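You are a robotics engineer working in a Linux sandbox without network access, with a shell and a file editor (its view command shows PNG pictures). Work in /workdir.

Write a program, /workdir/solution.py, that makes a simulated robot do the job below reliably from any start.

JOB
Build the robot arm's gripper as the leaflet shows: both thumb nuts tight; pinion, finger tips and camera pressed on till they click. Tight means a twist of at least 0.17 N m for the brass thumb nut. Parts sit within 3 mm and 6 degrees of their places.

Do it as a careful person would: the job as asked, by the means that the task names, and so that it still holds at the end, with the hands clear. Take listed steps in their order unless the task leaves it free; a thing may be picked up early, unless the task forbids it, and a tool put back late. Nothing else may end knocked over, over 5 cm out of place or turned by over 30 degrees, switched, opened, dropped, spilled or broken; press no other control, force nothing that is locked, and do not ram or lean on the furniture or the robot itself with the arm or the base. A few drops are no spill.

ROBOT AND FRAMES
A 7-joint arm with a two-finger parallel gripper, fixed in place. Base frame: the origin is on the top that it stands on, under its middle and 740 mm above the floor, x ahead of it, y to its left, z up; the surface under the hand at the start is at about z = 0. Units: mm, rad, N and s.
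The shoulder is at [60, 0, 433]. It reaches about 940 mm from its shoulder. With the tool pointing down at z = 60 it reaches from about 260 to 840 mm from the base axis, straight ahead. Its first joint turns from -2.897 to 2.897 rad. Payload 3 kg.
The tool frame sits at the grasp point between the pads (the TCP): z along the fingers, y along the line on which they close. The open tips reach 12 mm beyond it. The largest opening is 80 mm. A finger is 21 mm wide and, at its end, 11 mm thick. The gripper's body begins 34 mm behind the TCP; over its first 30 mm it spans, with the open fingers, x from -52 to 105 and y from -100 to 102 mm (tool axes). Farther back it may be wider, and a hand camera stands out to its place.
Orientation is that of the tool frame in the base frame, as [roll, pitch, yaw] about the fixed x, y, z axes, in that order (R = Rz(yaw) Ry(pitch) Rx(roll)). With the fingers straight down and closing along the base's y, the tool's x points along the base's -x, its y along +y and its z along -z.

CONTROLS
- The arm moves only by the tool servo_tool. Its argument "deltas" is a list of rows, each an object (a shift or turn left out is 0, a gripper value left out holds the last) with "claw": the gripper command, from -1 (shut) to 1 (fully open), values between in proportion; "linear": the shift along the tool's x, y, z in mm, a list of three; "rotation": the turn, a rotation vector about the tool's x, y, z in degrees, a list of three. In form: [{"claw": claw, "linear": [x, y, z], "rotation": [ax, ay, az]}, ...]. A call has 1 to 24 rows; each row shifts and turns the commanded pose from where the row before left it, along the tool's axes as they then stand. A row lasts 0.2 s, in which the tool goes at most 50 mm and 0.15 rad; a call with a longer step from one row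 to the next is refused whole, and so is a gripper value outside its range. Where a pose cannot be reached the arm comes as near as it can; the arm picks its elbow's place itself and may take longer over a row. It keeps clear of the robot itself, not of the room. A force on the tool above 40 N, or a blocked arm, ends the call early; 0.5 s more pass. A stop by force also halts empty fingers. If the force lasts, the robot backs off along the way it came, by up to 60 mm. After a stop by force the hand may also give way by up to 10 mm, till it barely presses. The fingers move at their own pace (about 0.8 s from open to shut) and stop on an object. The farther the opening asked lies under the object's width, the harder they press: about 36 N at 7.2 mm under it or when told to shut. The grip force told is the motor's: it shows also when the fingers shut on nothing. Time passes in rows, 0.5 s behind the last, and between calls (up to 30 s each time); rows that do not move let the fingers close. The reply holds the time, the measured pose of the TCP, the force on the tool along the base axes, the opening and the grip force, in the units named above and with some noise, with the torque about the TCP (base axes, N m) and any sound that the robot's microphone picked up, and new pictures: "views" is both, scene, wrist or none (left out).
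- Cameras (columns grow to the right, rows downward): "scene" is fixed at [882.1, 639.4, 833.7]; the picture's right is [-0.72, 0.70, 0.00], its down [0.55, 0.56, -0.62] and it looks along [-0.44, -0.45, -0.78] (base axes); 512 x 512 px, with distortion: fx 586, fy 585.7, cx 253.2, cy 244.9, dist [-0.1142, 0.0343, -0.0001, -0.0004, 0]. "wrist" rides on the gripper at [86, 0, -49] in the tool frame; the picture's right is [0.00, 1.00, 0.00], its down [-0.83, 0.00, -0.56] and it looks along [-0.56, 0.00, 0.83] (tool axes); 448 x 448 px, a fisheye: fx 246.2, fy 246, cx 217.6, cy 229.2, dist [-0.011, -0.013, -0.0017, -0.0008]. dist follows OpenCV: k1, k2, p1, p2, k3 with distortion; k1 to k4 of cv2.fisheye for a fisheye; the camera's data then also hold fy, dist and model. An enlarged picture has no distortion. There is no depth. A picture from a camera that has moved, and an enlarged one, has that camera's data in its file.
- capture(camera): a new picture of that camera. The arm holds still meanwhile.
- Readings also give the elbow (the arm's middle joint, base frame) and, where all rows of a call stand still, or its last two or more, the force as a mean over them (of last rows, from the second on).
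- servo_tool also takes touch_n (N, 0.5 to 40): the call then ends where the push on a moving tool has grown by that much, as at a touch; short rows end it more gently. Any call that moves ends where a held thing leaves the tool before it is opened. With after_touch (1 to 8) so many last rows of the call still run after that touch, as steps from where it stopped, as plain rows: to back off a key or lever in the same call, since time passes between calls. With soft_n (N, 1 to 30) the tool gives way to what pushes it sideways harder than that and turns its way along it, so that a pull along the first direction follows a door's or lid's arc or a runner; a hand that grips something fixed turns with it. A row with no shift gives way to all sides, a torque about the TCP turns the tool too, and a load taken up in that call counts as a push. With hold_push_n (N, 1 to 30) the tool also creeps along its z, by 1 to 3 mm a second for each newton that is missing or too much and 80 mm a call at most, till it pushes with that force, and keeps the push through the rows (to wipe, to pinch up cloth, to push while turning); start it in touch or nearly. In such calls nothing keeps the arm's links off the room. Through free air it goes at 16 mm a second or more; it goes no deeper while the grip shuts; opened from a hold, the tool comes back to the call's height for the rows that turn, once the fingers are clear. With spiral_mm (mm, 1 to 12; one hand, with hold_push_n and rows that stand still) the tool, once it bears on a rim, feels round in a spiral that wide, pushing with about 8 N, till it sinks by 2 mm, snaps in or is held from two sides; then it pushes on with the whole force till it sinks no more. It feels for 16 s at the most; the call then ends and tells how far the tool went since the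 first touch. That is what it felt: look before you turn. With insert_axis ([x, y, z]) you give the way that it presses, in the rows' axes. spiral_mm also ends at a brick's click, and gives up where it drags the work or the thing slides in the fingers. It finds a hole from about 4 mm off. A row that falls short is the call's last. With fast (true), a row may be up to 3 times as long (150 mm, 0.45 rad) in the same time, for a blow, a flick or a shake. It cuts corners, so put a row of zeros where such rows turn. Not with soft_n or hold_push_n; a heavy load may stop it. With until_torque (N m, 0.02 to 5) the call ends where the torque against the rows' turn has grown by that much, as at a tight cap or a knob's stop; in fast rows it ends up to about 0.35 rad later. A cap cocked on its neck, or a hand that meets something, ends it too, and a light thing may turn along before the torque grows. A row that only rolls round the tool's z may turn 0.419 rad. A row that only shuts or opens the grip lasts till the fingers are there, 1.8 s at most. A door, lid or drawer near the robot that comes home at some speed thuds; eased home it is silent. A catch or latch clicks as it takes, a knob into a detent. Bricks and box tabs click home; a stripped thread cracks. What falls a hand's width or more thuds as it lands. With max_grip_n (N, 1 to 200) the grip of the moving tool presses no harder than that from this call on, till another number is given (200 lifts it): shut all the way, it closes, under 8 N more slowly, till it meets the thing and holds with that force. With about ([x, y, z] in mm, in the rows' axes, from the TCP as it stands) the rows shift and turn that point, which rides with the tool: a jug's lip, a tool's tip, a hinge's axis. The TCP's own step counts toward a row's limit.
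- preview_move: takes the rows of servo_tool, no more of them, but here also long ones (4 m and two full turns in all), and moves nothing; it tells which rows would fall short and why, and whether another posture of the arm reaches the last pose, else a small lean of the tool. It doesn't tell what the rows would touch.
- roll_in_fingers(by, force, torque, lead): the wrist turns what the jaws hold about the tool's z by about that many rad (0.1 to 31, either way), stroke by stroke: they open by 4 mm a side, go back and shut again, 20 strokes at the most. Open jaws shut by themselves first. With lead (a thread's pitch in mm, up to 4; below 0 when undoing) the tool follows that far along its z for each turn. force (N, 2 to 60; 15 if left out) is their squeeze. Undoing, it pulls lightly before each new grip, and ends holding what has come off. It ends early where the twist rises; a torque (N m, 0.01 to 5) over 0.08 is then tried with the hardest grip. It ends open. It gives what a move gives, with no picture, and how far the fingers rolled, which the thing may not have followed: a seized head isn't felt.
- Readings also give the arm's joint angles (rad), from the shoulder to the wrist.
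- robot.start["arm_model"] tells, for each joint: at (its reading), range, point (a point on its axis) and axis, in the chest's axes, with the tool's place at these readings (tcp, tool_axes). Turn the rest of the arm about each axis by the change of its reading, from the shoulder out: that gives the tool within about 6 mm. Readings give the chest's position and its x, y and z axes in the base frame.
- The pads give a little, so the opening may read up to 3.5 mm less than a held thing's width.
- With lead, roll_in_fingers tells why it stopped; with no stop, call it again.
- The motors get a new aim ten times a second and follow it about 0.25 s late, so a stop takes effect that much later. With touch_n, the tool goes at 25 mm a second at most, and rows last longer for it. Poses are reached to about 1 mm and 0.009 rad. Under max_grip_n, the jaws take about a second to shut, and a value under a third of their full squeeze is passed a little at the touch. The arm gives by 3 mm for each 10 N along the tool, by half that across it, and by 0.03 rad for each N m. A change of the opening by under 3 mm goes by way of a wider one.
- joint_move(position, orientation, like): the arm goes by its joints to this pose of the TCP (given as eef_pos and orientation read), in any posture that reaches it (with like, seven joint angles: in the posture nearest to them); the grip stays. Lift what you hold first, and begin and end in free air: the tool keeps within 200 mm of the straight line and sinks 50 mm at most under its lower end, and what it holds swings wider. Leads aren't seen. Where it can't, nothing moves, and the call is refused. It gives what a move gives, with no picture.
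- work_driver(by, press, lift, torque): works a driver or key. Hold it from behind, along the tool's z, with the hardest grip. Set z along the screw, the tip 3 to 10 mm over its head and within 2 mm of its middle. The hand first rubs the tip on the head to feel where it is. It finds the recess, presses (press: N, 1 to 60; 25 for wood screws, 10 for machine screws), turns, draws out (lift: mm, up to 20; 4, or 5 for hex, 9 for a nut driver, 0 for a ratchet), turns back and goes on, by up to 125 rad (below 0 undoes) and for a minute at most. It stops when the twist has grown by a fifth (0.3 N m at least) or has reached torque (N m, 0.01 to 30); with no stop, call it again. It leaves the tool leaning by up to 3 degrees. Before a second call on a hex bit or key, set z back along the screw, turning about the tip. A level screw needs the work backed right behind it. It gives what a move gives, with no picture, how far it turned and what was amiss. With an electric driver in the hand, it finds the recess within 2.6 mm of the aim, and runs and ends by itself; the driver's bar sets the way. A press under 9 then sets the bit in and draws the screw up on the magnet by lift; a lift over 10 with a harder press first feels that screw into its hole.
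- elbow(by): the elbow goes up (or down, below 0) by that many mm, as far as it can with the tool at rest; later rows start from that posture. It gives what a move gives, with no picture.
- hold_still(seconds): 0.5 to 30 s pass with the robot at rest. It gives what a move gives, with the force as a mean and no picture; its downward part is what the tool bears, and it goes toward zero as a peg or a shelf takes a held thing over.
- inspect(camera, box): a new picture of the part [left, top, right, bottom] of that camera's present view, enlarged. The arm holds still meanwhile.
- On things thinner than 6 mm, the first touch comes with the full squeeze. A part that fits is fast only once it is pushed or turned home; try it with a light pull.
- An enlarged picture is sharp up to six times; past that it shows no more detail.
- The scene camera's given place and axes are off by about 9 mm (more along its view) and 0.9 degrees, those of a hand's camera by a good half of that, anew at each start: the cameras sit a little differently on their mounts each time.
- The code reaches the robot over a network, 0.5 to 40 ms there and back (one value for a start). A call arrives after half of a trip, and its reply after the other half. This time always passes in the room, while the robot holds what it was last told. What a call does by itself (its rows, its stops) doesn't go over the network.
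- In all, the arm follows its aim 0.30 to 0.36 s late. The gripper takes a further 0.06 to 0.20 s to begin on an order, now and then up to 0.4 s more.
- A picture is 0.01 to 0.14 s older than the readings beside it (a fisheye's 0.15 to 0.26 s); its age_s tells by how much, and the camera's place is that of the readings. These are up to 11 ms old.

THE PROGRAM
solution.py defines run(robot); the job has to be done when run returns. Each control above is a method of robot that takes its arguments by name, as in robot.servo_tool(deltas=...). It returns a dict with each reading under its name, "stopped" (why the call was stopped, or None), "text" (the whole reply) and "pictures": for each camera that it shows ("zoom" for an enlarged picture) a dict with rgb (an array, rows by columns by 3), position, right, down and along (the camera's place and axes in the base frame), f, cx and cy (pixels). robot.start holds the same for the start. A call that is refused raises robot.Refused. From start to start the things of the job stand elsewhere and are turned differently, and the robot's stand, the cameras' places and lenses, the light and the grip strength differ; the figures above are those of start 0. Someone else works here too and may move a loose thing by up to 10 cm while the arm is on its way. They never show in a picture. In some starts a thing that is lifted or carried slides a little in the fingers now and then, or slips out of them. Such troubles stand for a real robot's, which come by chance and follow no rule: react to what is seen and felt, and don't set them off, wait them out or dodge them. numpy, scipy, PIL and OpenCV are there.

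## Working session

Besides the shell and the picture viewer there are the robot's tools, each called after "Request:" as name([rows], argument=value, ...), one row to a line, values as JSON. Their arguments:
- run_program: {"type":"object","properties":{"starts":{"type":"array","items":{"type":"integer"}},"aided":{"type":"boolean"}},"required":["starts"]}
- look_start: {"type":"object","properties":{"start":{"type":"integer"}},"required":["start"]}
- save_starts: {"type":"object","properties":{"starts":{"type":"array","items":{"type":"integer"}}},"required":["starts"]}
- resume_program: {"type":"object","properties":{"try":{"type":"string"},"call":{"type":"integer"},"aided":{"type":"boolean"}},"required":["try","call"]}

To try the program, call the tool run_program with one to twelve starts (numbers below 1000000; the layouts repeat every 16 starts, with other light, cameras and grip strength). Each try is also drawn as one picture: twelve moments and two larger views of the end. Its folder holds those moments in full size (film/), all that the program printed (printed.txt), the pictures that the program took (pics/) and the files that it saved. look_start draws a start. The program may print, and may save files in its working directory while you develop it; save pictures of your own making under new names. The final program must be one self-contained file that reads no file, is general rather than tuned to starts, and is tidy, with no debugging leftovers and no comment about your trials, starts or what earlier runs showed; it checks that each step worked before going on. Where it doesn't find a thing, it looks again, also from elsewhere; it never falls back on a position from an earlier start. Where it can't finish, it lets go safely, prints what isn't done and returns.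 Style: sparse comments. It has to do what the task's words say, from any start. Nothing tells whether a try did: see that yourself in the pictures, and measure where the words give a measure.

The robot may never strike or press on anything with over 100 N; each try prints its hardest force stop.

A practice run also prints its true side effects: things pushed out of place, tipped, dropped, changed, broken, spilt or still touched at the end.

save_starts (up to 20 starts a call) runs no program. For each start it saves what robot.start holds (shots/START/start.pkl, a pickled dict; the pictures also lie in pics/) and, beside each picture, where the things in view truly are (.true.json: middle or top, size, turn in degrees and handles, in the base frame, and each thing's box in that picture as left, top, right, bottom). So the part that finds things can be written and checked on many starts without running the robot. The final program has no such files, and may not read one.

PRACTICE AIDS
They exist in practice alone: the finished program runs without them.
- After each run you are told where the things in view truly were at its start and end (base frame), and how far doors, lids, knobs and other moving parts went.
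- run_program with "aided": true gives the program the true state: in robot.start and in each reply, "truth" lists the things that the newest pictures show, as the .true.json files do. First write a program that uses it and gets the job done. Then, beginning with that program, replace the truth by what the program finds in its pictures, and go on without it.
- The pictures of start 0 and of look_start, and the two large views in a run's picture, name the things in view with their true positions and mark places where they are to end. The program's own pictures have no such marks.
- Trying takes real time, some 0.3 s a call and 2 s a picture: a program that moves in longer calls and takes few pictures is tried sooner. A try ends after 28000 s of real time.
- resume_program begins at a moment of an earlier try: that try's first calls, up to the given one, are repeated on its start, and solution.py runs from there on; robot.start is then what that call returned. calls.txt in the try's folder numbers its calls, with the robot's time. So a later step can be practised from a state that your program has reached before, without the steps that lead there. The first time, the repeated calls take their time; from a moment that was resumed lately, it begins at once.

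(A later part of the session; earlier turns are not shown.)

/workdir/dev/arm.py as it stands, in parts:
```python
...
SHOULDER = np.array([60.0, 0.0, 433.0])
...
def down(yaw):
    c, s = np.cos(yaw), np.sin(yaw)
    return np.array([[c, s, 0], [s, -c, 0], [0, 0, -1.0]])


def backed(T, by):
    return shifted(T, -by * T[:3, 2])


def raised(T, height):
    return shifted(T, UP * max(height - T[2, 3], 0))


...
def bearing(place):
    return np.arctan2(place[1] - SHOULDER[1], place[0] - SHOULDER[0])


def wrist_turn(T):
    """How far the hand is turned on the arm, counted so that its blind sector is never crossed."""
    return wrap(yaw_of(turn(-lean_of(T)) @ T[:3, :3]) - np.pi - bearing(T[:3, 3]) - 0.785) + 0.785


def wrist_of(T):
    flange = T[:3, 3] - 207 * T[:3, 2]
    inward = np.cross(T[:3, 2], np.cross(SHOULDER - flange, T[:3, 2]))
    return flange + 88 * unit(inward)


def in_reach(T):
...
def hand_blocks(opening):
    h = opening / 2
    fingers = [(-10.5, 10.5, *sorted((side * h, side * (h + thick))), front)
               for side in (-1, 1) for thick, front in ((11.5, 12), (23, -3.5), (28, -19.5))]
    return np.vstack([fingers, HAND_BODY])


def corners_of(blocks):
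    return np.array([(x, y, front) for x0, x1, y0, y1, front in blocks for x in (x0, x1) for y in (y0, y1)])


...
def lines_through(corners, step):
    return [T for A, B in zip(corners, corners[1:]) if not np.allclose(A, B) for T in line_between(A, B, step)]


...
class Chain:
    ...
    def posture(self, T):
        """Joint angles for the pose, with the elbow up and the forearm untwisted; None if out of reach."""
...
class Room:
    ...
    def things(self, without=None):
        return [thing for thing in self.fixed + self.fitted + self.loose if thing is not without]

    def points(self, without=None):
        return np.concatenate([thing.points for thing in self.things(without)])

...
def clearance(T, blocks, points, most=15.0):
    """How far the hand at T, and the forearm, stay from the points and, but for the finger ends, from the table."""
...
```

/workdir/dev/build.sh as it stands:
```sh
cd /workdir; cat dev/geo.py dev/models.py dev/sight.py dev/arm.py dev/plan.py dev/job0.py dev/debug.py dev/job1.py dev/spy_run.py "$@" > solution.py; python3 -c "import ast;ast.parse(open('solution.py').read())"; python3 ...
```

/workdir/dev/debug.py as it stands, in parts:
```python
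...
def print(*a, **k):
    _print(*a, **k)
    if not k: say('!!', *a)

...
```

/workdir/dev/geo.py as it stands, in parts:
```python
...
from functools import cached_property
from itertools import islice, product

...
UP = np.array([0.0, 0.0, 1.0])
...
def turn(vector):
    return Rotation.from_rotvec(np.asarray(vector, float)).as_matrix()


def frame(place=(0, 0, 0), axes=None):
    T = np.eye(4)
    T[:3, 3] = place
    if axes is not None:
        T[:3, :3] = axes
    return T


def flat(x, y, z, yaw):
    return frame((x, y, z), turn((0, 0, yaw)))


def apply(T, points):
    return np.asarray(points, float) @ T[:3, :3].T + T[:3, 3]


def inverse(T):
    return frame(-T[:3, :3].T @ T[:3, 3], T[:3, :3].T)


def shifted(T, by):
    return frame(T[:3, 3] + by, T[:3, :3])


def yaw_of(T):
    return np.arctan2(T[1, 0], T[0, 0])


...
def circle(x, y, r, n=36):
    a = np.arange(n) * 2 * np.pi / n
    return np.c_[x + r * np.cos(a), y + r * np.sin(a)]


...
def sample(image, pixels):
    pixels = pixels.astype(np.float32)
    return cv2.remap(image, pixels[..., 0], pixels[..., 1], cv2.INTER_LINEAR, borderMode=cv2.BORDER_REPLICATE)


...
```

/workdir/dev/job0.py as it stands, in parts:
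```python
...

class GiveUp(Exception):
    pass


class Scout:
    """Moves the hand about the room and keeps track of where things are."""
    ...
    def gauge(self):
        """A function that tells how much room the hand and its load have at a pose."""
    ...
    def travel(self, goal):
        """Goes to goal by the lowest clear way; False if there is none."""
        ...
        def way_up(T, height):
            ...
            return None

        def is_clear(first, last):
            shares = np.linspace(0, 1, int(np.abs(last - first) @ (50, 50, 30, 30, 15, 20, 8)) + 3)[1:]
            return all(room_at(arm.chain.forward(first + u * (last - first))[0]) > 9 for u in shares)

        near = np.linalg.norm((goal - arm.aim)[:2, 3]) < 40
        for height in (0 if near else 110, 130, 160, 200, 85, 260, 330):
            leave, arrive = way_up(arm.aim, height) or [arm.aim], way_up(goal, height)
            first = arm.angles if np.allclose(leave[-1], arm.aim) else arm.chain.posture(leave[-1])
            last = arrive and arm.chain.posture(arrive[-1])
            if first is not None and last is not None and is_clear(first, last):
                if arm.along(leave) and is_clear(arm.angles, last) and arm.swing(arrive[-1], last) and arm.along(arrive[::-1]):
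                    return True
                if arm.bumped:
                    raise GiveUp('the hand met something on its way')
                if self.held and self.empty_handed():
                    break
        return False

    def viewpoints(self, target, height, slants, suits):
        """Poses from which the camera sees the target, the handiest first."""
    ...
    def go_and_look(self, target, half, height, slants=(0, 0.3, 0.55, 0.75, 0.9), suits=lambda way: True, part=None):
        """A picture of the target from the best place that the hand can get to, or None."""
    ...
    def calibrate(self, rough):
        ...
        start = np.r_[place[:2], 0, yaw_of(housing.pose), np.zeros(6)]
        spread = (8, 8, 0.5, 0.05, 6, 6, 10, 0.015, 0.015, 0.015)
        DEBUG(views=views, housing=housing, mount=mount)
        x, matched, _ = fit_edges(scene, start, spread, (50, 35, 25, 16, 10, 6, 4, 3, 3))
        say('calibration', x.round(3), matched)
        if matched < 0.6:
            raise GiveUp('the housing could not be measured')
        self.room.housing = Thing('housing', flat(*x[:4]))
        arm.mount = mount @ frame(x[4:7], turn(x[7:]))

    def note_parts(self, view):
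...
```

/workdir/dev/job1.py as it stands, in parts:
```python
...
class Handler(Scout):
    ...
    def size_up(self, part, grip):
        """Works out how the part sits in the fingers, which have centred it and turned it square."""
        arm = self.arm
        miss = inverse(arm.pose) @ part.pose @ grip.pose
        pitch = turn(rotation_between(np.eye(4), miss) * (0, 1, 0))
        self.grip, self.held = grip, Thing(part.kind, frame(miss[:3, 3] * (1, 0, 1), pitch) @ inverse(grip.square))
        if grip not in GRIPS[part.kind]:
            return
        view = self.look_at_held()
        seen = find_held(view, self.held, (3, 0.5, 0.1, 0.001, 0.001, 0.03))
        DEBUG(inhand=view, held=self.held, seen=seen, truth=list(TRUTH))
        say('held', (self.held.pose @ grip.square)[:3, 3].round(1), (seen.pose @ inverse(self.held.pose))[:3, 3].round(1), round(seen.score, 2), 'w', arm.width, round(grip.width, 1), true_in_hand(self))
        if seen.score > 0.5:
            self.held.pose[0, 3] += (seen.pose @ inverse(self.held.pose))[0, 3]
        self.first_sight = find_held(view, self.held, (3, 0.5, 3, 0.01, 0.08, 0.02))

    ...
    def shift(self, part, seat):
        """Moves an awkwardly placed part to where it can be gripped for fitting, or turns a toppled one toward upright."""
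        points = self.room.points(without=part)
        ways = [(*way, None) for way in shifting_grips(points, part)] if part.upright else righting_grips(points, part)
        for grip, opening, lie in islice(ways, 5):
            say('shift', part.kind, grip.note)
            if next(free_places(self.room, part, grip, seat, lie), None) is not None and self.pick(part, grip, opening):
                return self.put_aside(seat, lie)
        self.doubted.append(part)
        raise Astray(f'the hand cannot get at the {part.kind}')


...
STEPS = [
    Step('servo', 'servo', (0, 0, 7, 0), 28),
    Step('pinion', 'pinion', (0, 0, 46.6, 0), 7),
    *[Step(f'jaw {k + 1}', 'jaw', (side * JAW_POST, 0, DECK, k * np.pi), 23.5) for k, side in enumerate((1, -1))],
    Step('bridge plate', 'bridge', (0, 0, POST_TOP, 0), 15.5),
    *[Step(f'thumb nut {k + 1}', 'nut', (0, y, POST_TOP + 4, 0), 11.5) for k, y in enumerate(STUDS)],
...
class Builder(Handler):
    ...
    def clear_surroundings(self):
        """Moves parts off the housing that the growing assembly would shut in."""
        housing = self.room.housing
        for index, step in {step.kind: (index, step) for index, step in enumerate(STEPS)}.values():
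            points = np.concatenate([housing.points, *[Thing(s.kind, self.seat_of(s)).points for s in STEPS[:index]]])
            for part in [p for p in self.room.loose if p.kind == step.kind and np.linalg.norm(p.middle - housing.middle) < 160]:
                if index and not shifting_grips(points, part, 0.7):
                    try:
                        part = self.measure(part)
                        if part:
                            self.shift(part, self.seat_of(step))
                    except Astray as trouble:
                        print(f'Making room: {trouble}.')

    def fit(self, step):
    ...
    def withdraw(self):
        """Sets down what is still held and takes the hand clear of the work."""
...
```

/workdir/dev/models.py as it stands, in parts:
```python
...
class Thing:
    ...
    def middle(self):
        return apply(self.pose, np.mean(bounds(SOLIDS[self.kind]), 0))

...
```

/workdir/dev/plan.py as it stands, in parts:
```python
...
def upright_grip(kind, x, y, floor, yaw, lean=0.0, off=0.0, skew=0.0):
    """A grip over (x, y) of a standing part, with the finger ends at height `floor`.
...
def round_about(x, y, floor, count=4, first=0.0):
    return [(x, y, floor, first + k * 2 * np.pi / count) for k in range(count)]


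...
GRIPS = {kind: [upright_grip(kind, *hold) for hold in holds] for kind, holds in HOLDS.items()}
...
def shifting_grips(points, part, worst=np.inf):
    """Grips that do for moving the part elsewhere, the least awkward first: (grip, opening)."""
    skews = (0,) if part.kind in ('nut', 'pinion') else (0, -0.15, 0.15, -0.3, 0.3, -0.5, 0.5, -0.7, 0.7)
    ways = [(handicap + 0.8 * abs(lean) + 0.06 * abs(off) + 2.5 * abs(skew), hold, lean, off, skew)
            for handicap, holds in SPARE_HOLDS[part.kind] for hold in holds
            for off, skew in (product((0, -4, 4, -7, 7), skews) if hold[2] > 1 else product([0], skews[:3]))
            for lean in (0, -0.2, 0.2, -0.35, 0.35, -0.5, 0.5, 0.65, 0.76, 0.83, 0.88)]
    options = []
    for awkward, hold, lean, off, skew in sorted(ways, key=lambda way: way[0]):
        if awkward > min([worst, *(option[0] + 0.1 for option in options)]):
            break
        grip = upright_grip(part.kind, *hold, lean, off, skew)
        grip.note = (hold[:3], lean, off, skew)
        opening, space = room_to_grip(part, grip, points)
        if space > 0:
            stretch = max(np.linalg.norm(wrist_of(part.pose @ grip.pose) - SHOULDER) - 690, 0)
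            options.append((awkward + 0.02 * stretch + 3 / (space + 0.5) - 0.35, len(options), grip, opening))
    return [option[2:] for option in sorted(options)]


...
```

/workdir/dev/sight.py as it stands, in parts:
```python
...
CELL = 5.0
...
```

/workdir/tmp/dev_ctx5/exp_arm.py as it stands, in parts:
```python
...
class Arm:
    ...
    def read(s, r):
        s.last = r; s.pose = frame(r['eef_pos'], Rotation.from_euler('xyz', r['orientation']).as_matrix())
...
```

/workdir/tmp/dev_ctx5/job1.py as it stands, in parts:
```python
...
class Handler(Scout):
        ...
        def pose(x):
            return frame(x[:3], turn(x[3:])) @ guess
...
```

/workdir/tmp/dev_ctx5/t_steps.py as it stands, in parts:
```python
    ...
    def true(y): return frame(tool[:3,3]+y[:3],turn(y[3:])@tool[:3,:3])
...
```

```bash
cd /workdir; sed -n '425,446p' runs/038_start33/spy.txt | sed -E "s/\{'position.*\} rows=0//; s/contact_force.*grip_width/w/; s/\| joints allow[^|]*//; s/grasp_force[^|]*\|//" | cut -c1-230; cat > dev/fake.py <<'EOF'
import sys,json,pickle,time
exec(''.join(open(f'dev/{n}.py').read() for n in ('geo','models','sight','arm','plan','job0')))
DEBUG=lambda **k:None
say=lambda *a:None
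Scout.say=lambda *a:None
exec(open('dev/job1.py').read())
np.set_printoptions(precision=2,suppress=True,linewidth=200)
def load(path):
    f=open(path,'rb')
    while True:
        try: yield pickle.load(f)
        except EOFError: return
class R:
    start=pickle.load(open('shots/1/start.pkl','rb'))
    Refused=ValueError
def fake(things):
    b=Builder(R); arm=b.arm
    b.room.fixed=[t for t in things if t.kind in('stand','housing','peg','leaflet','wall')]
    b.room.housing=b.room.fixed[1]
    b.room.loose=[t for t in things if t not in b.room.fixed]
    def along(c):
        if len(c)>1: arm.aim=arm.pose=c[-1]; arm.angles=arm.chain.posture(c[-1]) if not np.allclose(c[0],c[-1]) else arm.angles
        return True
    def swing(T,a): arm.aim=arm.pose=T; arm.angles=a; return True
    arm.along,arm.swing=along,swing
    return b
def place(b,T): b.arm.aim=b.arm.pose=T; b.arm.angles=b.arm.chain.posture(T)
EOF
cat > tmp/c.py <<'EOF'
exec(open('dev/fake.py').read())
d=[d for d in load('runs/038_start33/log.pkl') if 'examine' in d][0]
b=fake([Thing(*t) for t in d['others']])
part=Thing('tip',flat(234.6,108.5,0,np.radians(110))); b.room.loose.append(part)
print([(t.kind,t.pose[:3,3].round()) for t in b.room.things()])
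place(b,frame((320,150,180),down(-2.7)))
pts=b.room.points(without=part)
for g,op in shifting_grips(pts,part):
    b.arm.width=op
    T=backed(part.pose@g.pose,g.depth+20); print(g.note,op,T[:3,3],wrist_turn(T),np.linalg.norm(wrist_of(T)-SHOULDER),b.gauge()(T))
    room_at=b.gauge()
    outward = 90 * turn((0, 0, bearing(T[:3, 3])))[:, 0]
    for height in (110,85):
      for back, out in ((0, 0), (40, 0), (90, 0), (15, outward), (50, outward)):
        corners = [T, backed(T, back), shifted(backed(T, back), out)]
        corners.append(raised(corners[-1], height))
        L=lines_through(corners,12)
        print(height,back,np.any(out),''.join('r' if not in_reach(P) else 'c' if room_at(P)<=min(10,room_at(T)-1.5) else '.' for P in L), b.arm.chain.posture(corners[-1]))
    print(b.travel(T))
EOF
python3 tmp/c.py
```

```text
425 hold_still {'seconds': 0.5} rows=0 | time: 805.4 | eef_pos: [303.5, 192.3, 121.5] | orientation: [3.14, 0.0, -1.902] | w: 26.6 |  joint angles: [0.665, 0.264, 0.003, 2.936, 0.003, -0.058, -0.574]
426 inspect {'camera': 'wrist', 'box': [179, 0, 410, 230]} rows=0 | 0.76 times; it has an f, cx and cy of its own
427 joint_move  | time: 808.9 | eef_pos: [700.8, 193.4, 239.5] | orientation: [3.136, -0.002, -2.365] | w: 26.6 |  joint angles: [0.291, 0.593, 0.002, 1.728, 0.003, 0.824, -0.487]
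428 hold_still {'seconds': 0.5} rows=0 | time: 809.9 | eef_pos: [700.7, 193.5, 239.4] | orientation: [3.138, -0.002, -2.365] | w: 26.6 |  joint angles: [0.291, 0.593, 0.002, 1.73, 0.003, 0.82, -0.487]
429 capture {'camera': 'wrist'} rows=0 | taken
430 joint_move  | time: 812.5 | eef_pos: [492.6, 264.7, 239.5] | orientation: [-3.138, -0.002, -2.208] | w: 26.6 |  joint angles: [0.525, 0.201, 0.023, 2.375, -0.016, 0.567, -0.374]
431 hold_still {'seconds': 0.5} rows=0 | time: 813.5 | eef_pos: [492.8, 264.4, 239.6] | orientation: [-3.14, -0.004, -2.208] | w: 26.6 |  joint angles: [0.525, 0.201, 0.023, 2.375, -0.014, 0.569, -0.375]
432 capture {'camera': 'wrist'} rows=0 | taken
433 joint_move  | time: 815.9 | eef_pos: [319.7, 180.9, 239.4] | orientation: [-3.14, -0.002, -2.559] | w: 26.6 |  joint angles: [0.6, -0.281, 0.01, 2.986, 0.003, 0.438, 0.024]
434 hold_still {'seconds': 0.5} rows=0 | time: 817.0 | eef_pos: [319.9, 181.0, 239.3] | orientation: [-3.14, -0.004, -2.559] | w: 26.6 |  joint angles: [0.6, -0.279, 0.01, 2.985, 0.003, 0.44, 0.023]
435 capture {'camera': 'wrist'} rows=0 | taken
436 joint_move  | time: 819.5 | eef_pos: [320.4, 189.8, 191.4] | orientation: [3.138, -0.002, -3.133] | w: 26.6 |  joint angles: [0.515, -0.054, 0.126, 2.964, 0.049, 0.232, 0.585]
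437 hold_still {'seconds': 0.5} rows=0 | time: 820.5 | eef_pos: [320.4, 189.8, 191.4] | orientation: [3.138, -0.002, -3.131] | w: 26.6 |  joint angles: [0.515, -0.054, 0.126, 2.964, 0.049, 0.232, 0.583]
438 inspect {'camera': 'wrist', 'box': [43, 0, 237, 193]} rows=0 | 0.80 times; it has an f, cx and cy of its own
439 servo_tool {'max_grip_n': 200} rows=1 | time: 822.8 | eef_pos: [320.4, 189.8, 191.4] | orientation: [3.138, -0.002, -3.131] | w: 29.4 |  joint angles: [0.515, -0.054, 0.126, 2.964, 0.049, 0.232, 0.583] 
440 servo_tool {'max_grip_n': 200} rows=1 | time: 824.0 | eef_pos: [320.4, 189.8, 191.4] | orientation: [3.138, -0.002, -3.131] | w: 29.4 |  joint angles: [0.515, -0.054, 0.126, 2.964, 0.049, 0.232, 0.583] 
441 joint_move  | time: 825.4 | eef_pos: [319.9, 190.9, 191.5] | orientation: [3.138, -0.002, -3.131] | w: 29.4 |  joint angles: [0.517, -0.054, 0.127, 2.962, 0.047, 0.232, 0.586]
442 hold_still {'seconds': 0.5} rows=0 | time: 826.4 | eef_pos: [319.9, 190.8, 191.4] | orientation: [3.138, -0.002, -3.131] | w: 29.4 |  joint angles: [0.517, -0.054, 0.127, 2.962, 0.049, 0.232, 0.586]
443 inspect {'camera': 'wrist', 'box': [43, 0, 236, 193]} rows=0 | 0.81 times; it has an f, cx and cy of its own
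444 servo_tool {'max_grip_n': 200} rows=1 | time: 828.0 | eef_pos: [319.9, 190.8, 191.4] | orientation: [3.138, -0.002, -3.131] | w: 29.4 |  joint angles: [0.517, -0.054, 0.127, 2.962, 0.049, 0.232, 0.586] 
445 servo_tool {'max_grip_n': 200} rows=1 | time: 829.2 | eef_pos: [319.9, 190.8, 191.4] | orientation: [3.138, -0.002, -3.131] | w: 29.4 |  joint angles: [0.517, -0.054, 0.127, 2.962, 0.049, 0.232, 0.586] 
446 joint_move  | time: 832.9 | eef_pos: [704.8, 174.5, 239.0] | orientation: [3.138, 0.002, 2.85] | w: 29.4 |  joint angles: [0.286, 0.588, -0.024, 1.74, 0.023, 0.81, 0.541]
[('stand', array([0., 0., 0.])), ('housing', array([450., 190.,  -1.])), ('peg', array([450., 190.,  -1.])), ('leaflet', array([418., -16.,  -1.])), ('wall', array([450., -16.,  -1.])), ('servo', array([450., 190.,   6.])), ('pinion', array([450., 190.,  46.])), ('jaw', array([488., 190.,  34.])), ('jaw', array([412., 190.,  34.])), ('bridge', array([450., 190.,  59.])), ('nut', array([450., 236.,  63.])), ('nut', array([450., 144.,  63.])), ('tip', array([488., 190.,  78.])), ('camera', array([251., 216.,   0.])), ('tip', array([235., 108.,   0.]))]
((0, 0, 7), -0.2, 0, 0) 29.000000000000007 [242.56 111.4   55.8 ] 2.942780241975446 229.99997668948546 15.0
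110 0 False rrrrr None
110 40 False rrrrrr None
110 90 False rrrrrrrr None
110 15 True rr.....ccc.... [ 0.47  0.29  0.07  2.83  0.08  0.22 -3.04]
110 50 True rrrrrrr....... [ 0.47  0.3   0.06  2.81  0.08  0.23 -3.04]
85 0 False rrr None
85 40 False rrrr None
85 90 False rrrrrrrr None
85 15 True rr.....ccc.. [ 0.47  0.4   0.07  2.8   0.07  0.15 -3.03]
85 50 True rrrrrrr...... [ 0.47  0.32  0.06  2.8   0.08  0.22 -3.03]
False
((0, 0, 14), -0.2, 0, 0) 29.000000000000004 [241.28 110.93  56.07] 2.941513640100056 228.83182343934925 15.0
110 0 False rrrrr None
110 40 False rrrrrr None
110 90 False rrrrrrrr None
110 15 True rr.....ccc.... [ 0.47  0.29  0.07  2.83  0.09  0.22 -3.04]
110 50 True rrrrrrr....... [ 0.47  0.3   0.06  2.81  0.08  0.23 -3.03]
85 0 False rrr None
85 40 False rrrr None
85 90 False rrrrrrrr None
85 15 True rr.....ccc.. [ 0.47  0.4   0.07  2.8   0.07  0.14 -3.03]
85 50 True rrrrrrr...... [ 0.47  0.32  0.06  2.81  0.08  0.22 -3.03]
False
```

```bash
cd /workdir; python3 - <<'EOF'
def sub(path, a, b):
    s = open(path).read()
    assert s.count(a) == 1, (path, a, s.count(a))
    open(path, 'w').write(s.replace(a, b))
sub('dev/job1.py', "        if seen.score > 0.5:\n            self.held.pose[0, 3] += (seen.pose @ inverse(self.held.pose))[0, 3]\n",
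    "        pushed = (seen.pose @ inverse(self.held.pose))[0, 3]\n        if seen.score > 0.5 and abs(pushed) > 1.3:\n            self.held.pose[0, 3] += pushed\n")
sub('dev/job0.py', "        arm.mount = mount @ frame(x[4:7], turn(x[7:]))\n", "        arm.mount = frame((0, 0, RANGE_BIAS)) @ mount @ frame(x[4:7], turn(x[7:]))\n")
sub('dev/job0.py', "class GiveUp(Exception):", "RANGE_BIAS = 0.6  # mm by which the housing's outline reads too far\n\n\nclass GiveUp(Exception):")
EOF
cat > dev/t_dry.py <<'EOF'
# dry run of all planning with a kinematic arm: python t_dry.py jitter seed layouts...
exec(open('dev/fake.py').read())
LAY=pickle.load(open('dev/layouts.pkl','rb'))
def dry(i,jit,seed):
    rng=np.random.default_rng(seed*100+i); d=LAY[i]; notes=[]
    housing=Thing('housing',d['H']); leaflet=Thing('leaflet',d['L'])
    back=apply(inverse(housing.pose),leaflet.pose[:3,3])[1]
    b=Builder(R); arm=b.arm; room=b.room; room.housing=housing
    room.fixed+=[housing,Thing('peg',d['H']),leaflet,Thing('wall',housing.pose@flat(0,back,0,np.pi*(back>0)))]
    room.loose=[Thing(*p[:2]) for p in d['parts']]
    room.bare=cv2.morphologyEx(d['bare'].astype(np.uint8),cv2.MORPH_CLOSE,np.ones((41,41),np.uint8))>0
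    for p in room.loose:
        p.pose=shifted(p.pose,(*rng.normal(0,.7,2),0))@flat(0,0,0,rng.normal(0,.02))
        if rng.random()<jit:
            tree=cKDTree(room.points(p)[:,:2])
            for _ in range(50):
                a=rng.uniform(0,6.28); q=Thing(p.kind,shifted(p.pose,rng.uniform(40,100)*np.array([np.cos(a),np.sin(a),0]))@flat(0,0,0,rng.uniform(-.5,.5)))
                if tree.query(q.points[:,:2])[0].min()>15 and 230<np.hypot(*q.middle[:2])<860 and sample(room.bare.astype(np.float32),q.points[None,::10,:2]/CELL+220).min()>.5:
                    p.pose=q.pose; break
    def go(T,a=None):
        a=arm.chain.posture(T) if a is None else a
        if a is None: notes.append(f'UNREACH{T[:3,3].round()}')
        else: arm.angles=a
        arm.aim=arm.pose=T.copy(); return True
    arm.follow=lambda poses,**k: go(poses[-1])
    arm.swing=go
    arm.settle=go; arm.ease_off=lambda:None
    def grip(o,f=200): arm.width=o if o>0 else b.next_width
    arm.grip=grip
    class V: pass
    def look(p,h): v=V(); v.pose=arm.pose@arm.mount; return v
    arm.look=look
    def look_closer(part):
        if not b.go_and_look(part.middle,100,230,part=part): notes.append(f'NOVIEW {part.kind}{part.middle.round()}')
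        return part
    b.look_closer=b.examine=look_closer
    b.survey=lambda *a:None
    b.confirm=lambda p:None
    def size_up(part,g): b.grip,b.held=g,Thing(part.kind,inverse(g.square))
    b.size_up=size_up
    pick=b.pick
    def pick2(part,g,o):
        b.next_width=g.width-1; ok=pick(part,g,o)
        notes.append((part.kind[:3] if ok else 'x')+('' if g in GRIPS[part.kind] else '*')); return ok
    b.pick=pick2
    def insert(step,seat):
        P=seat@inverse(b.held.pose)
        if clearance(P,hand_blocks(b.grip.width+6),room.points())<.3: notes.append('TIGHTSEAT')
        go(P); arm.clicked=True; return True
    b.insert=insert; b.screw_down=lambda *a:None; b.is_seated=lambda p:True
    globals()['print']=lambda *a:notes.append('<'+' '.join(map(str,a))+'>')
    go(frame((480,70,343),down(np.pi))); t=time.time()
    try:
        b.clear_surroundings()
        for s in STEPS: b.fit(s)
        res='ok'
    except GiveUp as e: res=f'FAIL {e} {[(p.kind,p.pose[:2,3].round(),round(np.degrees(yaw_of(p.pose)))) for p in room.loose if p.kind==STEPS[len(room.fitted)].kind]}'
    b.withdraw()
    del globals()['print']
    print(i,seed,res,round(time.time()-t),' '.join(notes)[:400],flush=True)
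    return b
if __name__=='__main__':
    for i in sys.argv[3:]: dry(int(i),float(sys.argv[1]),int(sys.argv[2]))
EOF
cat > dev/dry.sh <<'EOF'
cd /workdir; export OMP_NUM_THREADS=1 OPENBLAS_NUM_THREADS=1
python3 dev/t_dry.py $1 $2 0 1 2 3 4 5 6 7 > tmp/p0.txt 2>&1 & python3 dev/t_dry.py $1 $2 8 9 10 11 12 13 14 15 > tmp/p1.txt 2>&1; wait; cat tmp/p0.txt tmp/p1.txt
EOF
time sh dev/dry.sh 0 0
```

```text
0 0 ok 36 ser pin jaw jaw* jaw bri* bri nut* nut nut tip* tip tip cam
1 0 FAIL the finger tip 2 could not be fitted [('tip', array([235., 109.]), 113)] 145 ser pin jaw jaw bri nut* nut* nut nut tip x* x* <Finger tip 2: the hand cannot get at the tip.> x* x* <Finger tip 2: the hand cannot get at the tip.> x* x* <Finger tip 2: the hand cannot get at the tip.> <Finger tip 2: the hand cannot get at the tip.> <Finger tip 2: the hand cannot get at the tip.> <Finger tip 2: the hand cannot get at the tip.> <Finger tip 2: the hand cannot get at the tip.> <Fin
2 0 ok 19 ser* ser pin jaw jaw bri nut nut tip tip cam
3 0 ok 23 ser* ser pin jaw jaw* jaw bri* bri nut nut tip tip* tip cam
4 0 ok 35 tip* ser pin jaw jaw* jaw bri nut nut tip tip cam
5 0 FAIL the camera could not be fitted [('camera', array([287., -54.]), 113)] 150 tip* ser pin jaw jaw bri* bri nut nut tip tip x* x* <Camera: the hand cannot get at the camera.> x* x* <Camera: the hand cannot get at the camera.> x* x* <Camera: the hand cannot get at the camera.> <Camera: the hand cannot get at the camera.> <Camera: the hand cannot get at the camera.> <Camera: the hand cannot get at the camera.> <Camera: the hand cannot get at the camera.> <Camera: the hand can
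6 0 ok 24 ser* ser pin jaw jaw* jaw bri* bri nut nut tip* tip tip cam
7 0 ok 26 ser pin jaw jaw* jaw bri* bri nut nut tip* tip tip cam
8 0 ok 33 ser* ser pin jaw jaw* jaw bri* bri nut* nut nut tip tip cam
9 0 ok 18 ser pin jaw jaw* jaw bri nut nut tip tip cam
10 0 ok 28 ser pin jaw jaw bri* bri nut nut tip* tip tip* tip cam* cam
11 0 ok 21 ser pin jaw jaw bri* bri nut nut tip tip cam
12 0 ok 22 ser pin jaw jaw bri* bri nut nut tip* tip tip cam
13 0 ok 31 ser pin* pin jaw* jaw jaw* jaw bri nut nut* nut tip* tip tip cam
14 0 ok 22 ser pin jaw* jaw jaw bri* bri nut nut tip tip cam
15 0 FAIL the servo could not be fitted [('servo', array([ 94., 361.]), -117)] 43 NOVIEW servo[ 99. 370.  23.] x x x* x* x* x* <Servo: the hand cannot get at the servo.> NOVIEW servo[ 99. 370.  23.] x x x* x* x* x* <Servo: the hand cannot get at the servo.> NOVIEW servo[ 99. 370.  23.] x x x* x* x* x* <Servo: the hand cannot get at the servo.> NOVIEW servo[248. 445.  64.] x x x* x* x* x* <Servo: the hand cannot get at the servo.> NOVIEW servo[248. 445.  64.] x x x* x* x* x* <Se
real	7m41.118s
user	10m57.722s
sys	0m0.612s
```

```bash
cd /workdir; python3 - <<'EOF'
def sub(path, a, b):
    s = open(path).read()
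    assert s.count(a) == 1, (path, a, s.count(a))
    open(path, 'w').write(s.replace(a, b))
sub('dev/plan.py', '''        if awkward > min([worst, *(option[0] + 0.1 for option in options)]):
            break
''', '''        while options and min(options)[0] + 0.1 < awkward:
            yield heappop(options)[2:]
        if awkward > worst:
            break
''')
sub('dev/plan.py', '''            stretch = max(np.linalg.norm(wrist_of(part.pose @ grip.pose) - SHOULDER) - 690, 0)
            options.append((awkward + 0.02 * stretch + 3 / (space + 0.5) - 0.35, len(options), grip, opening))
    return [option[2:] for option in sorted(options)]
''', '''            strain = max(abs(np.linalg.norm(wrist_of(part.pose @ grip.pose) - SHOULDER) - 472) - 218, 0)
            heappush(options, (awkward + 0.02 * strain + 3 / (space + 0.5) - 0.35, id(grip), grip, opening))
    yield from (option[2:] for option in sorted(options))
''')
sub('dev/plan.py', "while options and min(options)[0] + 0.1 < awkward:", "while options and options[0][0] + 0.1 < awkward:")
sub('dev/geo.py', "from itertools", "from heapq import heappop, heappush\nfrom itertools")
sub('dev/job1.py', "ways = [(*way, None) for way in shifting_grips(points, part)] if", "ways = ((*way, None) for way in shifting_grips(points, part)) if")
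sub('dev/job1.py', "islice(ways, 5)", "islice(ways, 15)")
sub('dev/job1.py', "if index and not shifting_grips(points, part, 0.7):", "if index and not any(shifting_grips(points, part, 0.7)):")
sub('dev/job0.py', '''            outward = 90 * turn((0, 0, bearing(T[:3, 3])))[:, 0]
            for back, out in ((0, 0), (40, 0), (90, 0), (15, outward), (50, outward)):
                corners = [T, backed(T, back), shifted(backed(T, back), out)]
                corners.append(raised(corners[-1], height))
                if all(in_reach(P) and room_at(P) > least for P in lines_through(corners, 12)):
                    return corners
            return None
''', '''            outward = turn((0, 0, bearing(T[:3, 3])))[:, 0]
            for out, back, slanting in product((0, 45, 90, -45), (0, 15, 40, 90), (True, False)):
                bend = shifted(backed(T, back), out * outward)
                corners = [T, backed(T, back), raised(bend, height * slanting), raised(bend, height)]
                way = lines_through(corners, 12)
                if all(map(in_reach, way)) and all(room_at(P) > least for P in way):
                    return corners
            return [T]
''')
sub('dev/job0.py', '''            leave, arrive = way_up(arm.aim, height) or [arm.aim], way_up(goal, height)
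''', '''            leave, arrive = way_up(arm.aim, height), way_up(goal, height)
''')
sub('dev/job0.py', "            last = arrive and arm.chain.posture(arrive[-1])\n", "            last = arm.chain.posture(arrive[-1])\n")
EOF
cat > tmp/c.py <<'EOF'
import sys; sys.argv=['x']; __name__='m'
exec(open('dev/t_dry.py').read())
d=LAY[15]; print(d['H'][:3,3],d['L'][:3,3],yaw_of(d['L']))
housing=Thing('housing',d['H']); leaflet=Thing('leaflet',d['L'])
back=apply(inverse(housing.pose),leaflet.pose[:3,3])[1]
b=fake([Thing('stand',np.eye(4)),housing,Thing('peg',d['H']),leaflet,Thing('wall',housing.pose@flat(0,back,0,np.pi*(back>0)))])
for T in (frame((480,70,343),down(np.pi)),):
    place(b,T); print(b.gauge()(T), back, apply(inverse(housing.pose),T[:3,3]))
s=pickle.load(open('shots/15/start.pkl','rb')); print(s['eef_pos'],s['orientation'])
EOF
python3 tmp/c.py; OMP_NUM_THREADS=1 python3 dev/t_dry.py 0 0 1 & OMP_NUM_THREADS=1 python3 dev/t_dry.py 0 0 5; wait
```

```text
[254.93 452.3    0.  ] [474.71 375.07   0.  ] 0.6283185307179586
-26.617930322614377 -210.0142430905279 [-111.18 -429.48  343.  ]
[456.9, 320.3, 271.8] [3.141, 0.0, -3.142]
1 0 ok 26 ser pin jaw jaw bri nut* nut* nut nut tip tip* tip cam
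5 0 ok 39 tip* ser pin jaw jaw bri* bri nut nut tip tip cam* cam
```

```bash
cd /workdir; python3 - <<'EOF'
def sub(path, a, b):
    s = open(path).read()
    assert s.count(a) == 1, (path, a, s.count(a))
    open(path, 'w').write(s.replace(a, b))
sub('dev/t_dry.py', "    go(frame((480,70,343),down(np.pi))); t=time.time()\n", """    go(frame(pickle.load(open(f'shots/{i}/start.pkl','rb'))['eef_pos'],down(np.pi))); t=time.time()
    notes.append(f'g{b.gauge()(arm.pose):.0f}')
    if not b.go_and_look(housing.pose[:3,3]+30*UP,200,250): notes.append('NOFIRST')
""")
sub('dev/t_dry.py', "for s in STEPS: b.fit(s)", "for s in STEPS: b.fit(s)")
sub('dev/t_dry.py', "    b.pick=pick2\n", """    b.pick=pick2
    locate=b.locate
    def locate2(kind):
        if sum('cannot get' in n for n in notes)>2: raise GiveUp('stuck')
        return locate(kind)
    b.locate=locate2
""")
EOF
time sh dev/dry.sh 0 1
```

```text
0 1 ok 29 g15 ser pin jaw jaw* jaw bri* bri nut* nut nut tip* tip tip cam
1 1 ok 26 g15 ser pin jaw jaw bri nut* nut* nut nut tip tip* tip cam
2 1 ok 21 g15 ser* ser pin jaw jaw bri nut nut tip tip cam
3 1 ok 23 g15 ser* ser pin jaw jaw* jaw bri* bri nut nut tip tip* tip cam
4 1 ok 35 g15 tip* ser pin jaw jaw* jaw bri nut nut tip tip cam
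5 1 ok 37 g15 tip* ser pin jaw jaw bri* bri nut nut tip tip cam* cam
6 1 ok 28 g15 ser* ser pin jaw* jaw jaw bri* bri nut nut tip* tip tip cam
7 1 ok 27 g15 ser pin jaw jaw* jaw bri* bri nut nut tip* tip tip cam
8 1 ok 27 g15 ser* ser pin jaw jaw* jaw bri* bri nut* nut nut tip tip cam
9 1 ok 17 g15 ser pin jaw jaw* jaw bri nut nut tip tip cam
10 1 ok 29 g15 ser pin jaw jaw bri* bri nut nut tip* tip tip* tip cam* cam
11 1 ok 23 g15 ser pin jaw* jaw jaw bri* bri nut nut tip tip cam
12 1 ok 20 g15 ser pin jaw jaw bri* bri nut nut tip tip cam
13 1 ok 30 g15 ser pin* pin jaw* jaw jaw* jaw bri nut nut* nut tip* tip tip cam
14 1 ok 23 g15 ser pin jaw* jaw jaw bri* bri nut nut tip tip cam
15 1 FAIL stuck [('tip', array([261., 131.]), -31)] 84 g15 ser pin jaw* jaw jaw* jaw bri nut nut tip* tip x* x* x* x* x* x* x* <Finger tip 2: the hand cannot get at the tip.> x* x* x* x* x* x* x* <Finger tip 2: the hand cannot get at the tip.> x* x* x* x* x* x* x* <Finger tip 2: the hand cannot get at the tip.>
real	4m16.742s
user	7m51.086s
sys	0m0.496s
```

```bash
cd /workdir; cat > tmp/c.py <<'EOF'
import sys; sys.argv=['x']; __name__='m'
exec(open('dev/t_dry.py').read())
d=LAY[15]
housing=Thing('housing',d['H']); leaflet=Thing('leaflet',d['L'])
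back=apply(inverse(housing.pose),leaflet.pose[:3,3])[1]
part=Thing('tip',flat(261,131,0,np.radians(-31)))
b=fake([Thing('stand',np.eye(4)),housing,Thing('peg',d['H']),leaflet,Thing('wall',housing.pose@flat(0,back,0,np.pi*(back>0))),part]+[Thing(s.kind,d['H']@s.seat) for s in STEPS[:8]])
print('in leaflet frame',apply(inverse(leaflet.pose),part.middle),'wall',apply(inverse(b.room.fixed[-1].pose),part.middle))
print(b.go_and_look.__name__)
place(b,frame((255,452,200),down(np.pi+1)))
print(b.viewpoints(part.middle,230,(0,.3,.55),lambda w:True)[:1])
pts=b.room.points(without=part)
for g,op in islice(shifting_grips(pts,part),10):
    b.arm.width=op
    T=backed(part.pose@g.pose,g.depth+20); print(g.note,op,T[:3,3],T[:3,2],wrist_turn(T),np.linalg.norm(wrist_of(T)-SHOULDER),b.gauge()(T), b.arm.chain.posture(T))
    room_at=b.gauge()
    outward = turn((0, 0, bearing(T[:3, 3])))[:, 0]
    for height in (110,):
      for out, back, slanting in product((0, 45, 90, -45), (0, 40, 90), (True,)):
        bend = shifted(backed(T, back), out * outward)
        corners = [T, backed(T, back), raised(bend, height * slanting), raised(bend, height)]
        L=lines_through(corners,12)
        print('  ',out,back,''.join('r' if not in_reach(P) else 'c' if room_at(P)<=min(10,room_at(T)-1.5) else '.' for P in L), b.arm.chain.posture(corners[-1]))
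    break
import cv2
im=np.full((900,900,3),255,np.uint8)
def px(p): return (int(450-p[1]*.9+250),int(700-p[0]*.9))
for t in b.room.things():
    for p in t.points[::2]: cv2.circle(im,px(p),1,(int(min(p[2],255)),0,255-int(min(p[2],255))),-1)
for p in apply(T,corners_of(hand_blocks(30))): cv2.circle(im,px(p),2,(0,160,0),-1)
cv2.circle(im,px(wrist_of(T)),60,(0,160,0),1); cv2.circle(im,px(SHOULDER),5,(0,0,0),1)
cv2.imwrite('tmp/a.png',im)
EOF
python3 tmp/c.py
```

```text
in leaflet frame [-316.36  -58.8    42.88] wall [-222.91  -21.47   11.6 ]
go_and_look
[(array([261. , 131. , 241.6]), array([[ -0.84,  -0.55,   0.  , 333.73],
       [ -0.55,   0.84,   0.  , 177.65],
       [  0.  ,   0.  ,  -1.  , 193.  ],
       [  0.  ,   0.  ,   0.  ,   1.  ]]))]
((0, 0, 7), 0.2, 7, -0.7) 36.037802879965454 [262.72 131.59  57.5 ] [-0.19 -0.06 -0.98] -0.24600653371945225 249.74371215026918 5.385798654587589 [ 0.45  0.51  0.1   2.92  0.1  -0.09  0.12]
   0 0 ...rr None
   0 40 .....r [0.44 0.24 0.13 2.99 0.15 0.11 0.09]
   0 90 .....rrr None
   45 0 cccccc [0.47 0.27 0.1  2.89 0.12 0.18 0.12]
   45 40 ....cccc [0.48 0.28 0.09 2.86 0.11 0.2  0.12]
   45 90 .....rrrcccc [0.5  0.13 0.06 2.87 0.11 0.33 0.12]
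   90 0 ccccccccc [0.49 0.32 0.07 2.76 0.09 0.27 0.14]
   90 40 ....cccccccc [0.49 0.33 0.07 2.73 0.09 0.28 0.14]
   90 90 .....rrrcccccccc [0.5  0.21 0.06 2.73 0.08 0.4  0.14]
   -45 0 .rrrrr None
   -45 40 ....rrrr None
   -45 90 .....rrrrrrr None
```

View /workdir/tmp/a.png

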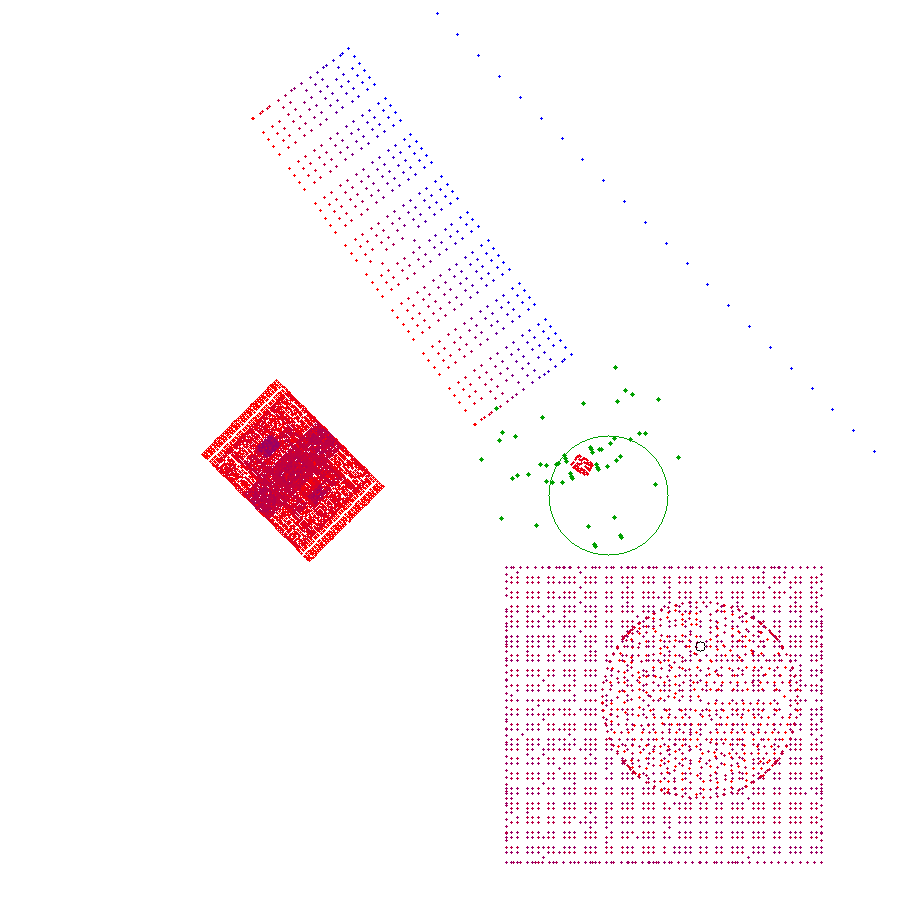

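Request:
look_start(start=15)

```text
time: 0.0
eef_pos: [456.9, 320.3, 271.8]
orientation: [3.141, 0.0, -3.142]
contact_force: [-0.6, -0.3, -0.1]
moment: [0.01, 0.03, -0.03]
grip_width: 80.2
grasp_force: 0.0
joint angles: [0.667, 0.136, 0.012, 2.358, -0.003, 0.648, 0.681]
elbow: [157.4, 79.2, 734.5]
chest position: [-0.2, -0.1, 433.0]
chest axes: [[1.0, 0.0, 0.0], [0.0, 1.0, 0.0], [0.0, 0.0, 1.0]]
pictures: runs/039_start15/pics/000_scene.png, runs/039_start15/pics/000_wrist.png
```

View /workdir/runs/039_start15/pics/000_scene.png

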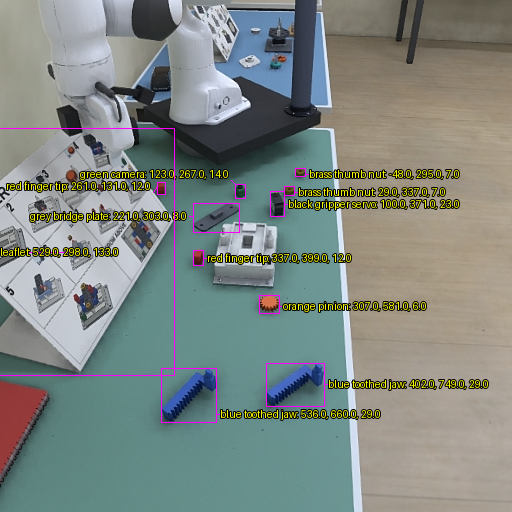

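```bash
cd /workdir; cat dev/mk_layouts.py; python3 - <<'EOF'
import json,glob
for i in range(16):
    for f in sorted(glob.glob(f'shots/{i}/pics/*true.json')):
        d=json.load(open(f)); d=d if isinstance(d,list) else d.get('things',d)
        t=[t for t in d if 'leaflet' in t['name']]
        if t: print(i,{k:v for k,v in t[0].items() if k not in('name','box')}); break
EOF
cat > tmp/c.py <<'EOF'
exec(open('dev/fake.py').read())
import glob
for f in sorted(glob.glob('runs/03[378]*/log.pkl')):
    for d in load(f):
        if 'survey' in d:
            L=[Thing(*t) for t in d['fixed'] if t[0]=='leaflet'][0]; print(f,L.middle,np.degrees(yaw_of(L.pose))); break
EOF
python3 tmp/c.py
```

```text
import sys,json,pickle,time
exec(''.join(open(f'dev/{n}.py').read() for n in ('geo','models','sight')))
OFF={'servo':((-10,0),np.pi),'jaw':((-35.6,11.4),0)}
NAME={'servo':'servo','jaw':'jaw','plate':'bridge','pinion':'pinion','tip':'tip','nut':'nut','camera':'camera','leaflet':'leaflet'}
out={}
for i in range(16):
    s=pickle.load(open(f'shots/{i}/start.pkl','rb')); v=View(s['pictures']['scene'])
    tb=table_tint(v); H=refine(v,find_housing(v,tb),reaches=(4,3,2,2)); L=find_leaflet(v,tb,H)
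    parts=spot(v,tb,H.blocks+L.blocks+Thing('stand',np.eye(4)).blocks)
    T=[]
    for t in json.load(open(f'shots/{i}/pics/000_scene.true.json'))['things']:
        k=NAME[t['name'].split()[-1]]
        if k=='leaflet': continue
        o,dy=OFF.get(k,((0,0),0)); T.append(Thing(k,flat(*t['centre'][:2],0,np.radians(t['yaw'])+dy)@frame((-o[0],-o[1],0))))
    A=[];B=[]
    for t in T:
        c=[p for p in parts if p.kind==t.kind and np.linalg.norm(p.middle-t.middle)<45 and p.score>.5]
        if c: A.append([*c[0].middle[:2],1]); B.append(t.middle[:2])
    M=np.linalg.lstsq(np.array(A),np.array(B),rcond=None)[0]
    h=np.r_[H.pose[:2,3],1]@M; yaw=np.round(yaw_of(H.pose)/(np.pi/4))*np.pi/4
    if (L.pose[:2,3]-h)@(-np.sin(yaw),np.cos(yaw))>0: yaw+=np.pi
    l=np.r_[L.pose[:2,3],1]@M; L.pose[:2,3]=l
    bare=ground_map(v,colour_masks(v,tb)['table'])>.5
    out[i]=dict(H=flat(*h,0,yaw),L=L.pose,parts=[(t.kind,t.pose) for t in T],bare=bare); print(i,h.round(),round(np.degrees(yaw)))
pickle.dump(out,open('dev/layouts.pkl','wb'))
0 {'centre': [388.0, -107.0, 133.0], 'size': [420.0, 193.0, 265.0], 'yaw': 180.0, 'tilt': 0, 'foot_top_z': [0.0, 265.0]}
7 {'centre': [594.0, 68.0, 133.0], 'size': [420.0, 193.0, 265.0], 'yaw': -135.0, 'tilt': 0, 'foot_top_z': [0.0, 265.0]}
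9 {'centre': [543.0, -173.0, 133.0], 'size': [420.0, 193.0, 265.0], 'yaw': -167.0, 'tilt': 0, 'foot_top_z': [0.0, 265.0]}
11 {'centre': [527.0, -66.0, 133.0], 'size': [420.0, 193.0, 265.0], 'yaw': -180.0, 'tilt': 0, 'foot_top_z': [0.0, 265.0]}
12 {'centre': [515.0, -139.0, 133.0], 'size': [420.0, 193.0, 265.0], 'yaw': -179.0, 'tilt': 0, 'foot_top_z': [0.0, 265.0]}
14 {'centre': [563.0, -111.0, 133.0], 'size': [420.0, 193.0, 265.0], 'yaw': 174.0, 'tilt': 0, 'foot_top_z': [0.0, 265.0]}
15 {'centre': [529.0, 298.0, 133.0], 'size': [420.0, 193.0, 265.0], 'yaw': -144.0, 'tilt': 0, 'foot_top_z': [0.0, 265.0]}
runs/033_start16/log.pkl [380.94 -75.16 131.23] -0.5376196865532089
runs/033_start21/log.pkl [ 543.13 -125.56  131.23] 7.981720807812448
runs/033_start26/log.pkl [ 455.1  -131.16  131.07] -6.054945463522661
runs/037_start0/log.pkl [388.63 -79.63 131.97] 0.45550705464909397
runs/038_start33/log.pkl [416.72 -84.19 131.08] -0.9952662380706336
runs/038_start35/log.pkl [ 252.45 -470.21  131.29] -49.91052998926204
runs/038_start36/log.pkl [588.6  -60.29 131.28] 0.14956297025291512
runs/038_start38/log.pkl [472.27 102.34 131.12] -178.84320300115132
```

```bash
cd /workdir; cat > tmp/c2.py <<'EOF'
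src=open('tmp/c.py').read() if False else ''
import sys; sys.argv=['x']; __name__='m'
exec(open('dev/t_dry.py').read())
d=LAY[15]
housing=Thing('housing',d['H']); leaflet=Thing('leaflet',d['L'])
back=apply(inverse(housing.pose),leaflet.pose[:3,3])[1]
part=Thing('tip',flat(261,131,0,np.radians(-31)))
b=fake([Thing('stand',np.eye(4)),housing,Thing('peg',d['H']),leaflet,Thing('wall',housing.pose@flat(0,back,0,np.pi*(back>0))),part]+[Thing(s.kind,d['H']@s.seat) for s in STEPS[:8]])
print(b.arm.chain.limits, [np.degrees(yaw_of(p[1])) for p in d['parts'] if p[0]=='tip'])
pts=b.room.points(without=part)
for hold in round_about(0,0,14):
  for lean in (-.5,-.35,-.2,0,.2,.5,.83,.88):
    g=upright_grip('tip',*hold,lean); T=part.pose@g.pose; B=backed(T,g.depth+20)
    f=lambda T:(int(in_reach(T)),round(np.linalg.norm(wrist_of(T)-SHOULDER)),b.arm.chain.posture(T) is not None)
    print(round(hold[3],1),lean,'wt',round(wrist_turn(T),1),f(T),f(B),[round(clearance(T,hand_blocks(30),t.points),1) for t in (b.room.fixed[0],leaflet)])
EOF
python3 tmp/c2.py
```

```text
[[-2.86 -1.73 -2.86  0.1  -2.86 -0.58 -3.65]
 [ 2.86  1.73  2.86  3.04  2.86  3.12  2.08]] [np.float64(131.0), np.float64(-31.0)]
0.0 -0.5 wt 2.0 (1, 288, True) (1, 280, True) [15.0, np.float64(0.0)]
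0.0 -0.35 wt 2.0 (1, 271, True) (1, 258, True) [15.0, np.float64(0.0)]
0.0 -0.2 wt 2.0 (1, 259, True) (1, 241, True) [15.0, np.float64(0.0)]
0.0 0 wt 2.0 (0, 251, False) (1, 229, True) [15.0, np.float64(0.0)]
0.0 0.2 wt 2.0 (0, 247, False) (0, 223, False) [np.float64(12.1), np.float64(2.6)]
0.0 0.5 wt 2.0 (0, 248, False) (0, 226, True) [np.float64(0.0), np.float64(7.1)]
0.0 0.83 wt 2.0 (0, 266, True) (0, 253, True) [np.float64(0.0), 15.0]
0.0 0.88 wt 2.0 (0, 272, True) (0, 260, True) [np.float64(0.0), np.float64(14.4)]
1.6 -0.5 wt 3.6 (0, 315, True) (0, 312, True) [15.0, np.float64(-2.2)]
1.6 -0.35 wt 3.6 (0, 288, True) (0, 280, True) [15.0, np.float64(0.0)]
1.6 -0.2 wt 3.6 (0, 267, True) (0, 253, True) [np.float64(12.7), np.float64(0.0)]
1.6 0 wt 3.6 (0, 251, False) (0, 229, True) [np.float64(7.1), np.float64(5.8)]
1.6 0.2 wt 3.6 (0, 246, False) (0, 219, False) [np.float64(0.0), 15.0]
1.6 0.5 wt 3.6 (0, 249, False) (0, 221, False) [np.float64(0.0), 15.0]
1.6 0.83 wt 3.6 (0, 242, False) (0, 215, False) [np.float64(0.0), 15.0]
1.6 0.88 wt 3.6 (0, 242, False) (0, 217, False) [np.float64(0.0), np.float64(14.4)]
3.1 -0.5 wt -1.1 (0, 248, True) (0, 226, True) [np.float64(0.0), np.float64(7.1)]
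3.1 -0.35 wt -1.1 (0, 246, False) (0, 223, False) [np.float64(0.0), np.float64(5.0)]
3.1 -0.2 wt -1.1 (0, 247, False) (0, 223, False) [np.float64(2.5), np.float64(2.6)]
3.1 0 wt -1.1 (0, 251, False) (1, 229, True) [15.0, np.float64(0.0)]
3.1 0.2 wt -1.1 (1, 259, True) (1, 241, True) [15.0, np.float64(0.0)]
3.1 0.5 wt -1.1 (1, 288, True) (1, 280, True) [15.0, np.float64(0.0)]
3.1 0.83 wt -1.1 (1, 342, True) (1, 345, True) [15.0, np.float64(2.4)]
3.1 0.88 wt -1.1 (1, 352, True) (1, 356, True) [np.float64(14.4), np.float64(3.8)]
4.7 -0.5 wt 0.5 (0, 249, False) (0, 221, False) [np.float64(0.0), 15.0]
4.7 -0.35 wt 0.5 (0, 248, False) (0, 220, False) [np.float64(0.0), 15.0]
4.7 -0.2 wt 0.5 (0, 246, False) (0, 219, False) [np.float64(0.0), 15.0]
4.7 0 wt 0.5 (0, 251, False) (1, 229, True) [np.float64(7.1), np.float64(14.9)]
4.7 0.2 wt 0.4 (1, 267, True) (1, 253, True) [np.float64(12.7), np.float64(0.0)]
4.7 0.5 wt 0.4 (1, 315, True) (1, 312, True) [15.0, np.float64(-2.2)]
4.7 0.83 wt 0.4 (1, 383, True) (1, 392, True) [15.0, np.float64(0.0)]
4.7 0.88 wt 0.4 (1, 395, True) (1, 405, True) [np.float64(14.4), np.float64(-1.4)]
```

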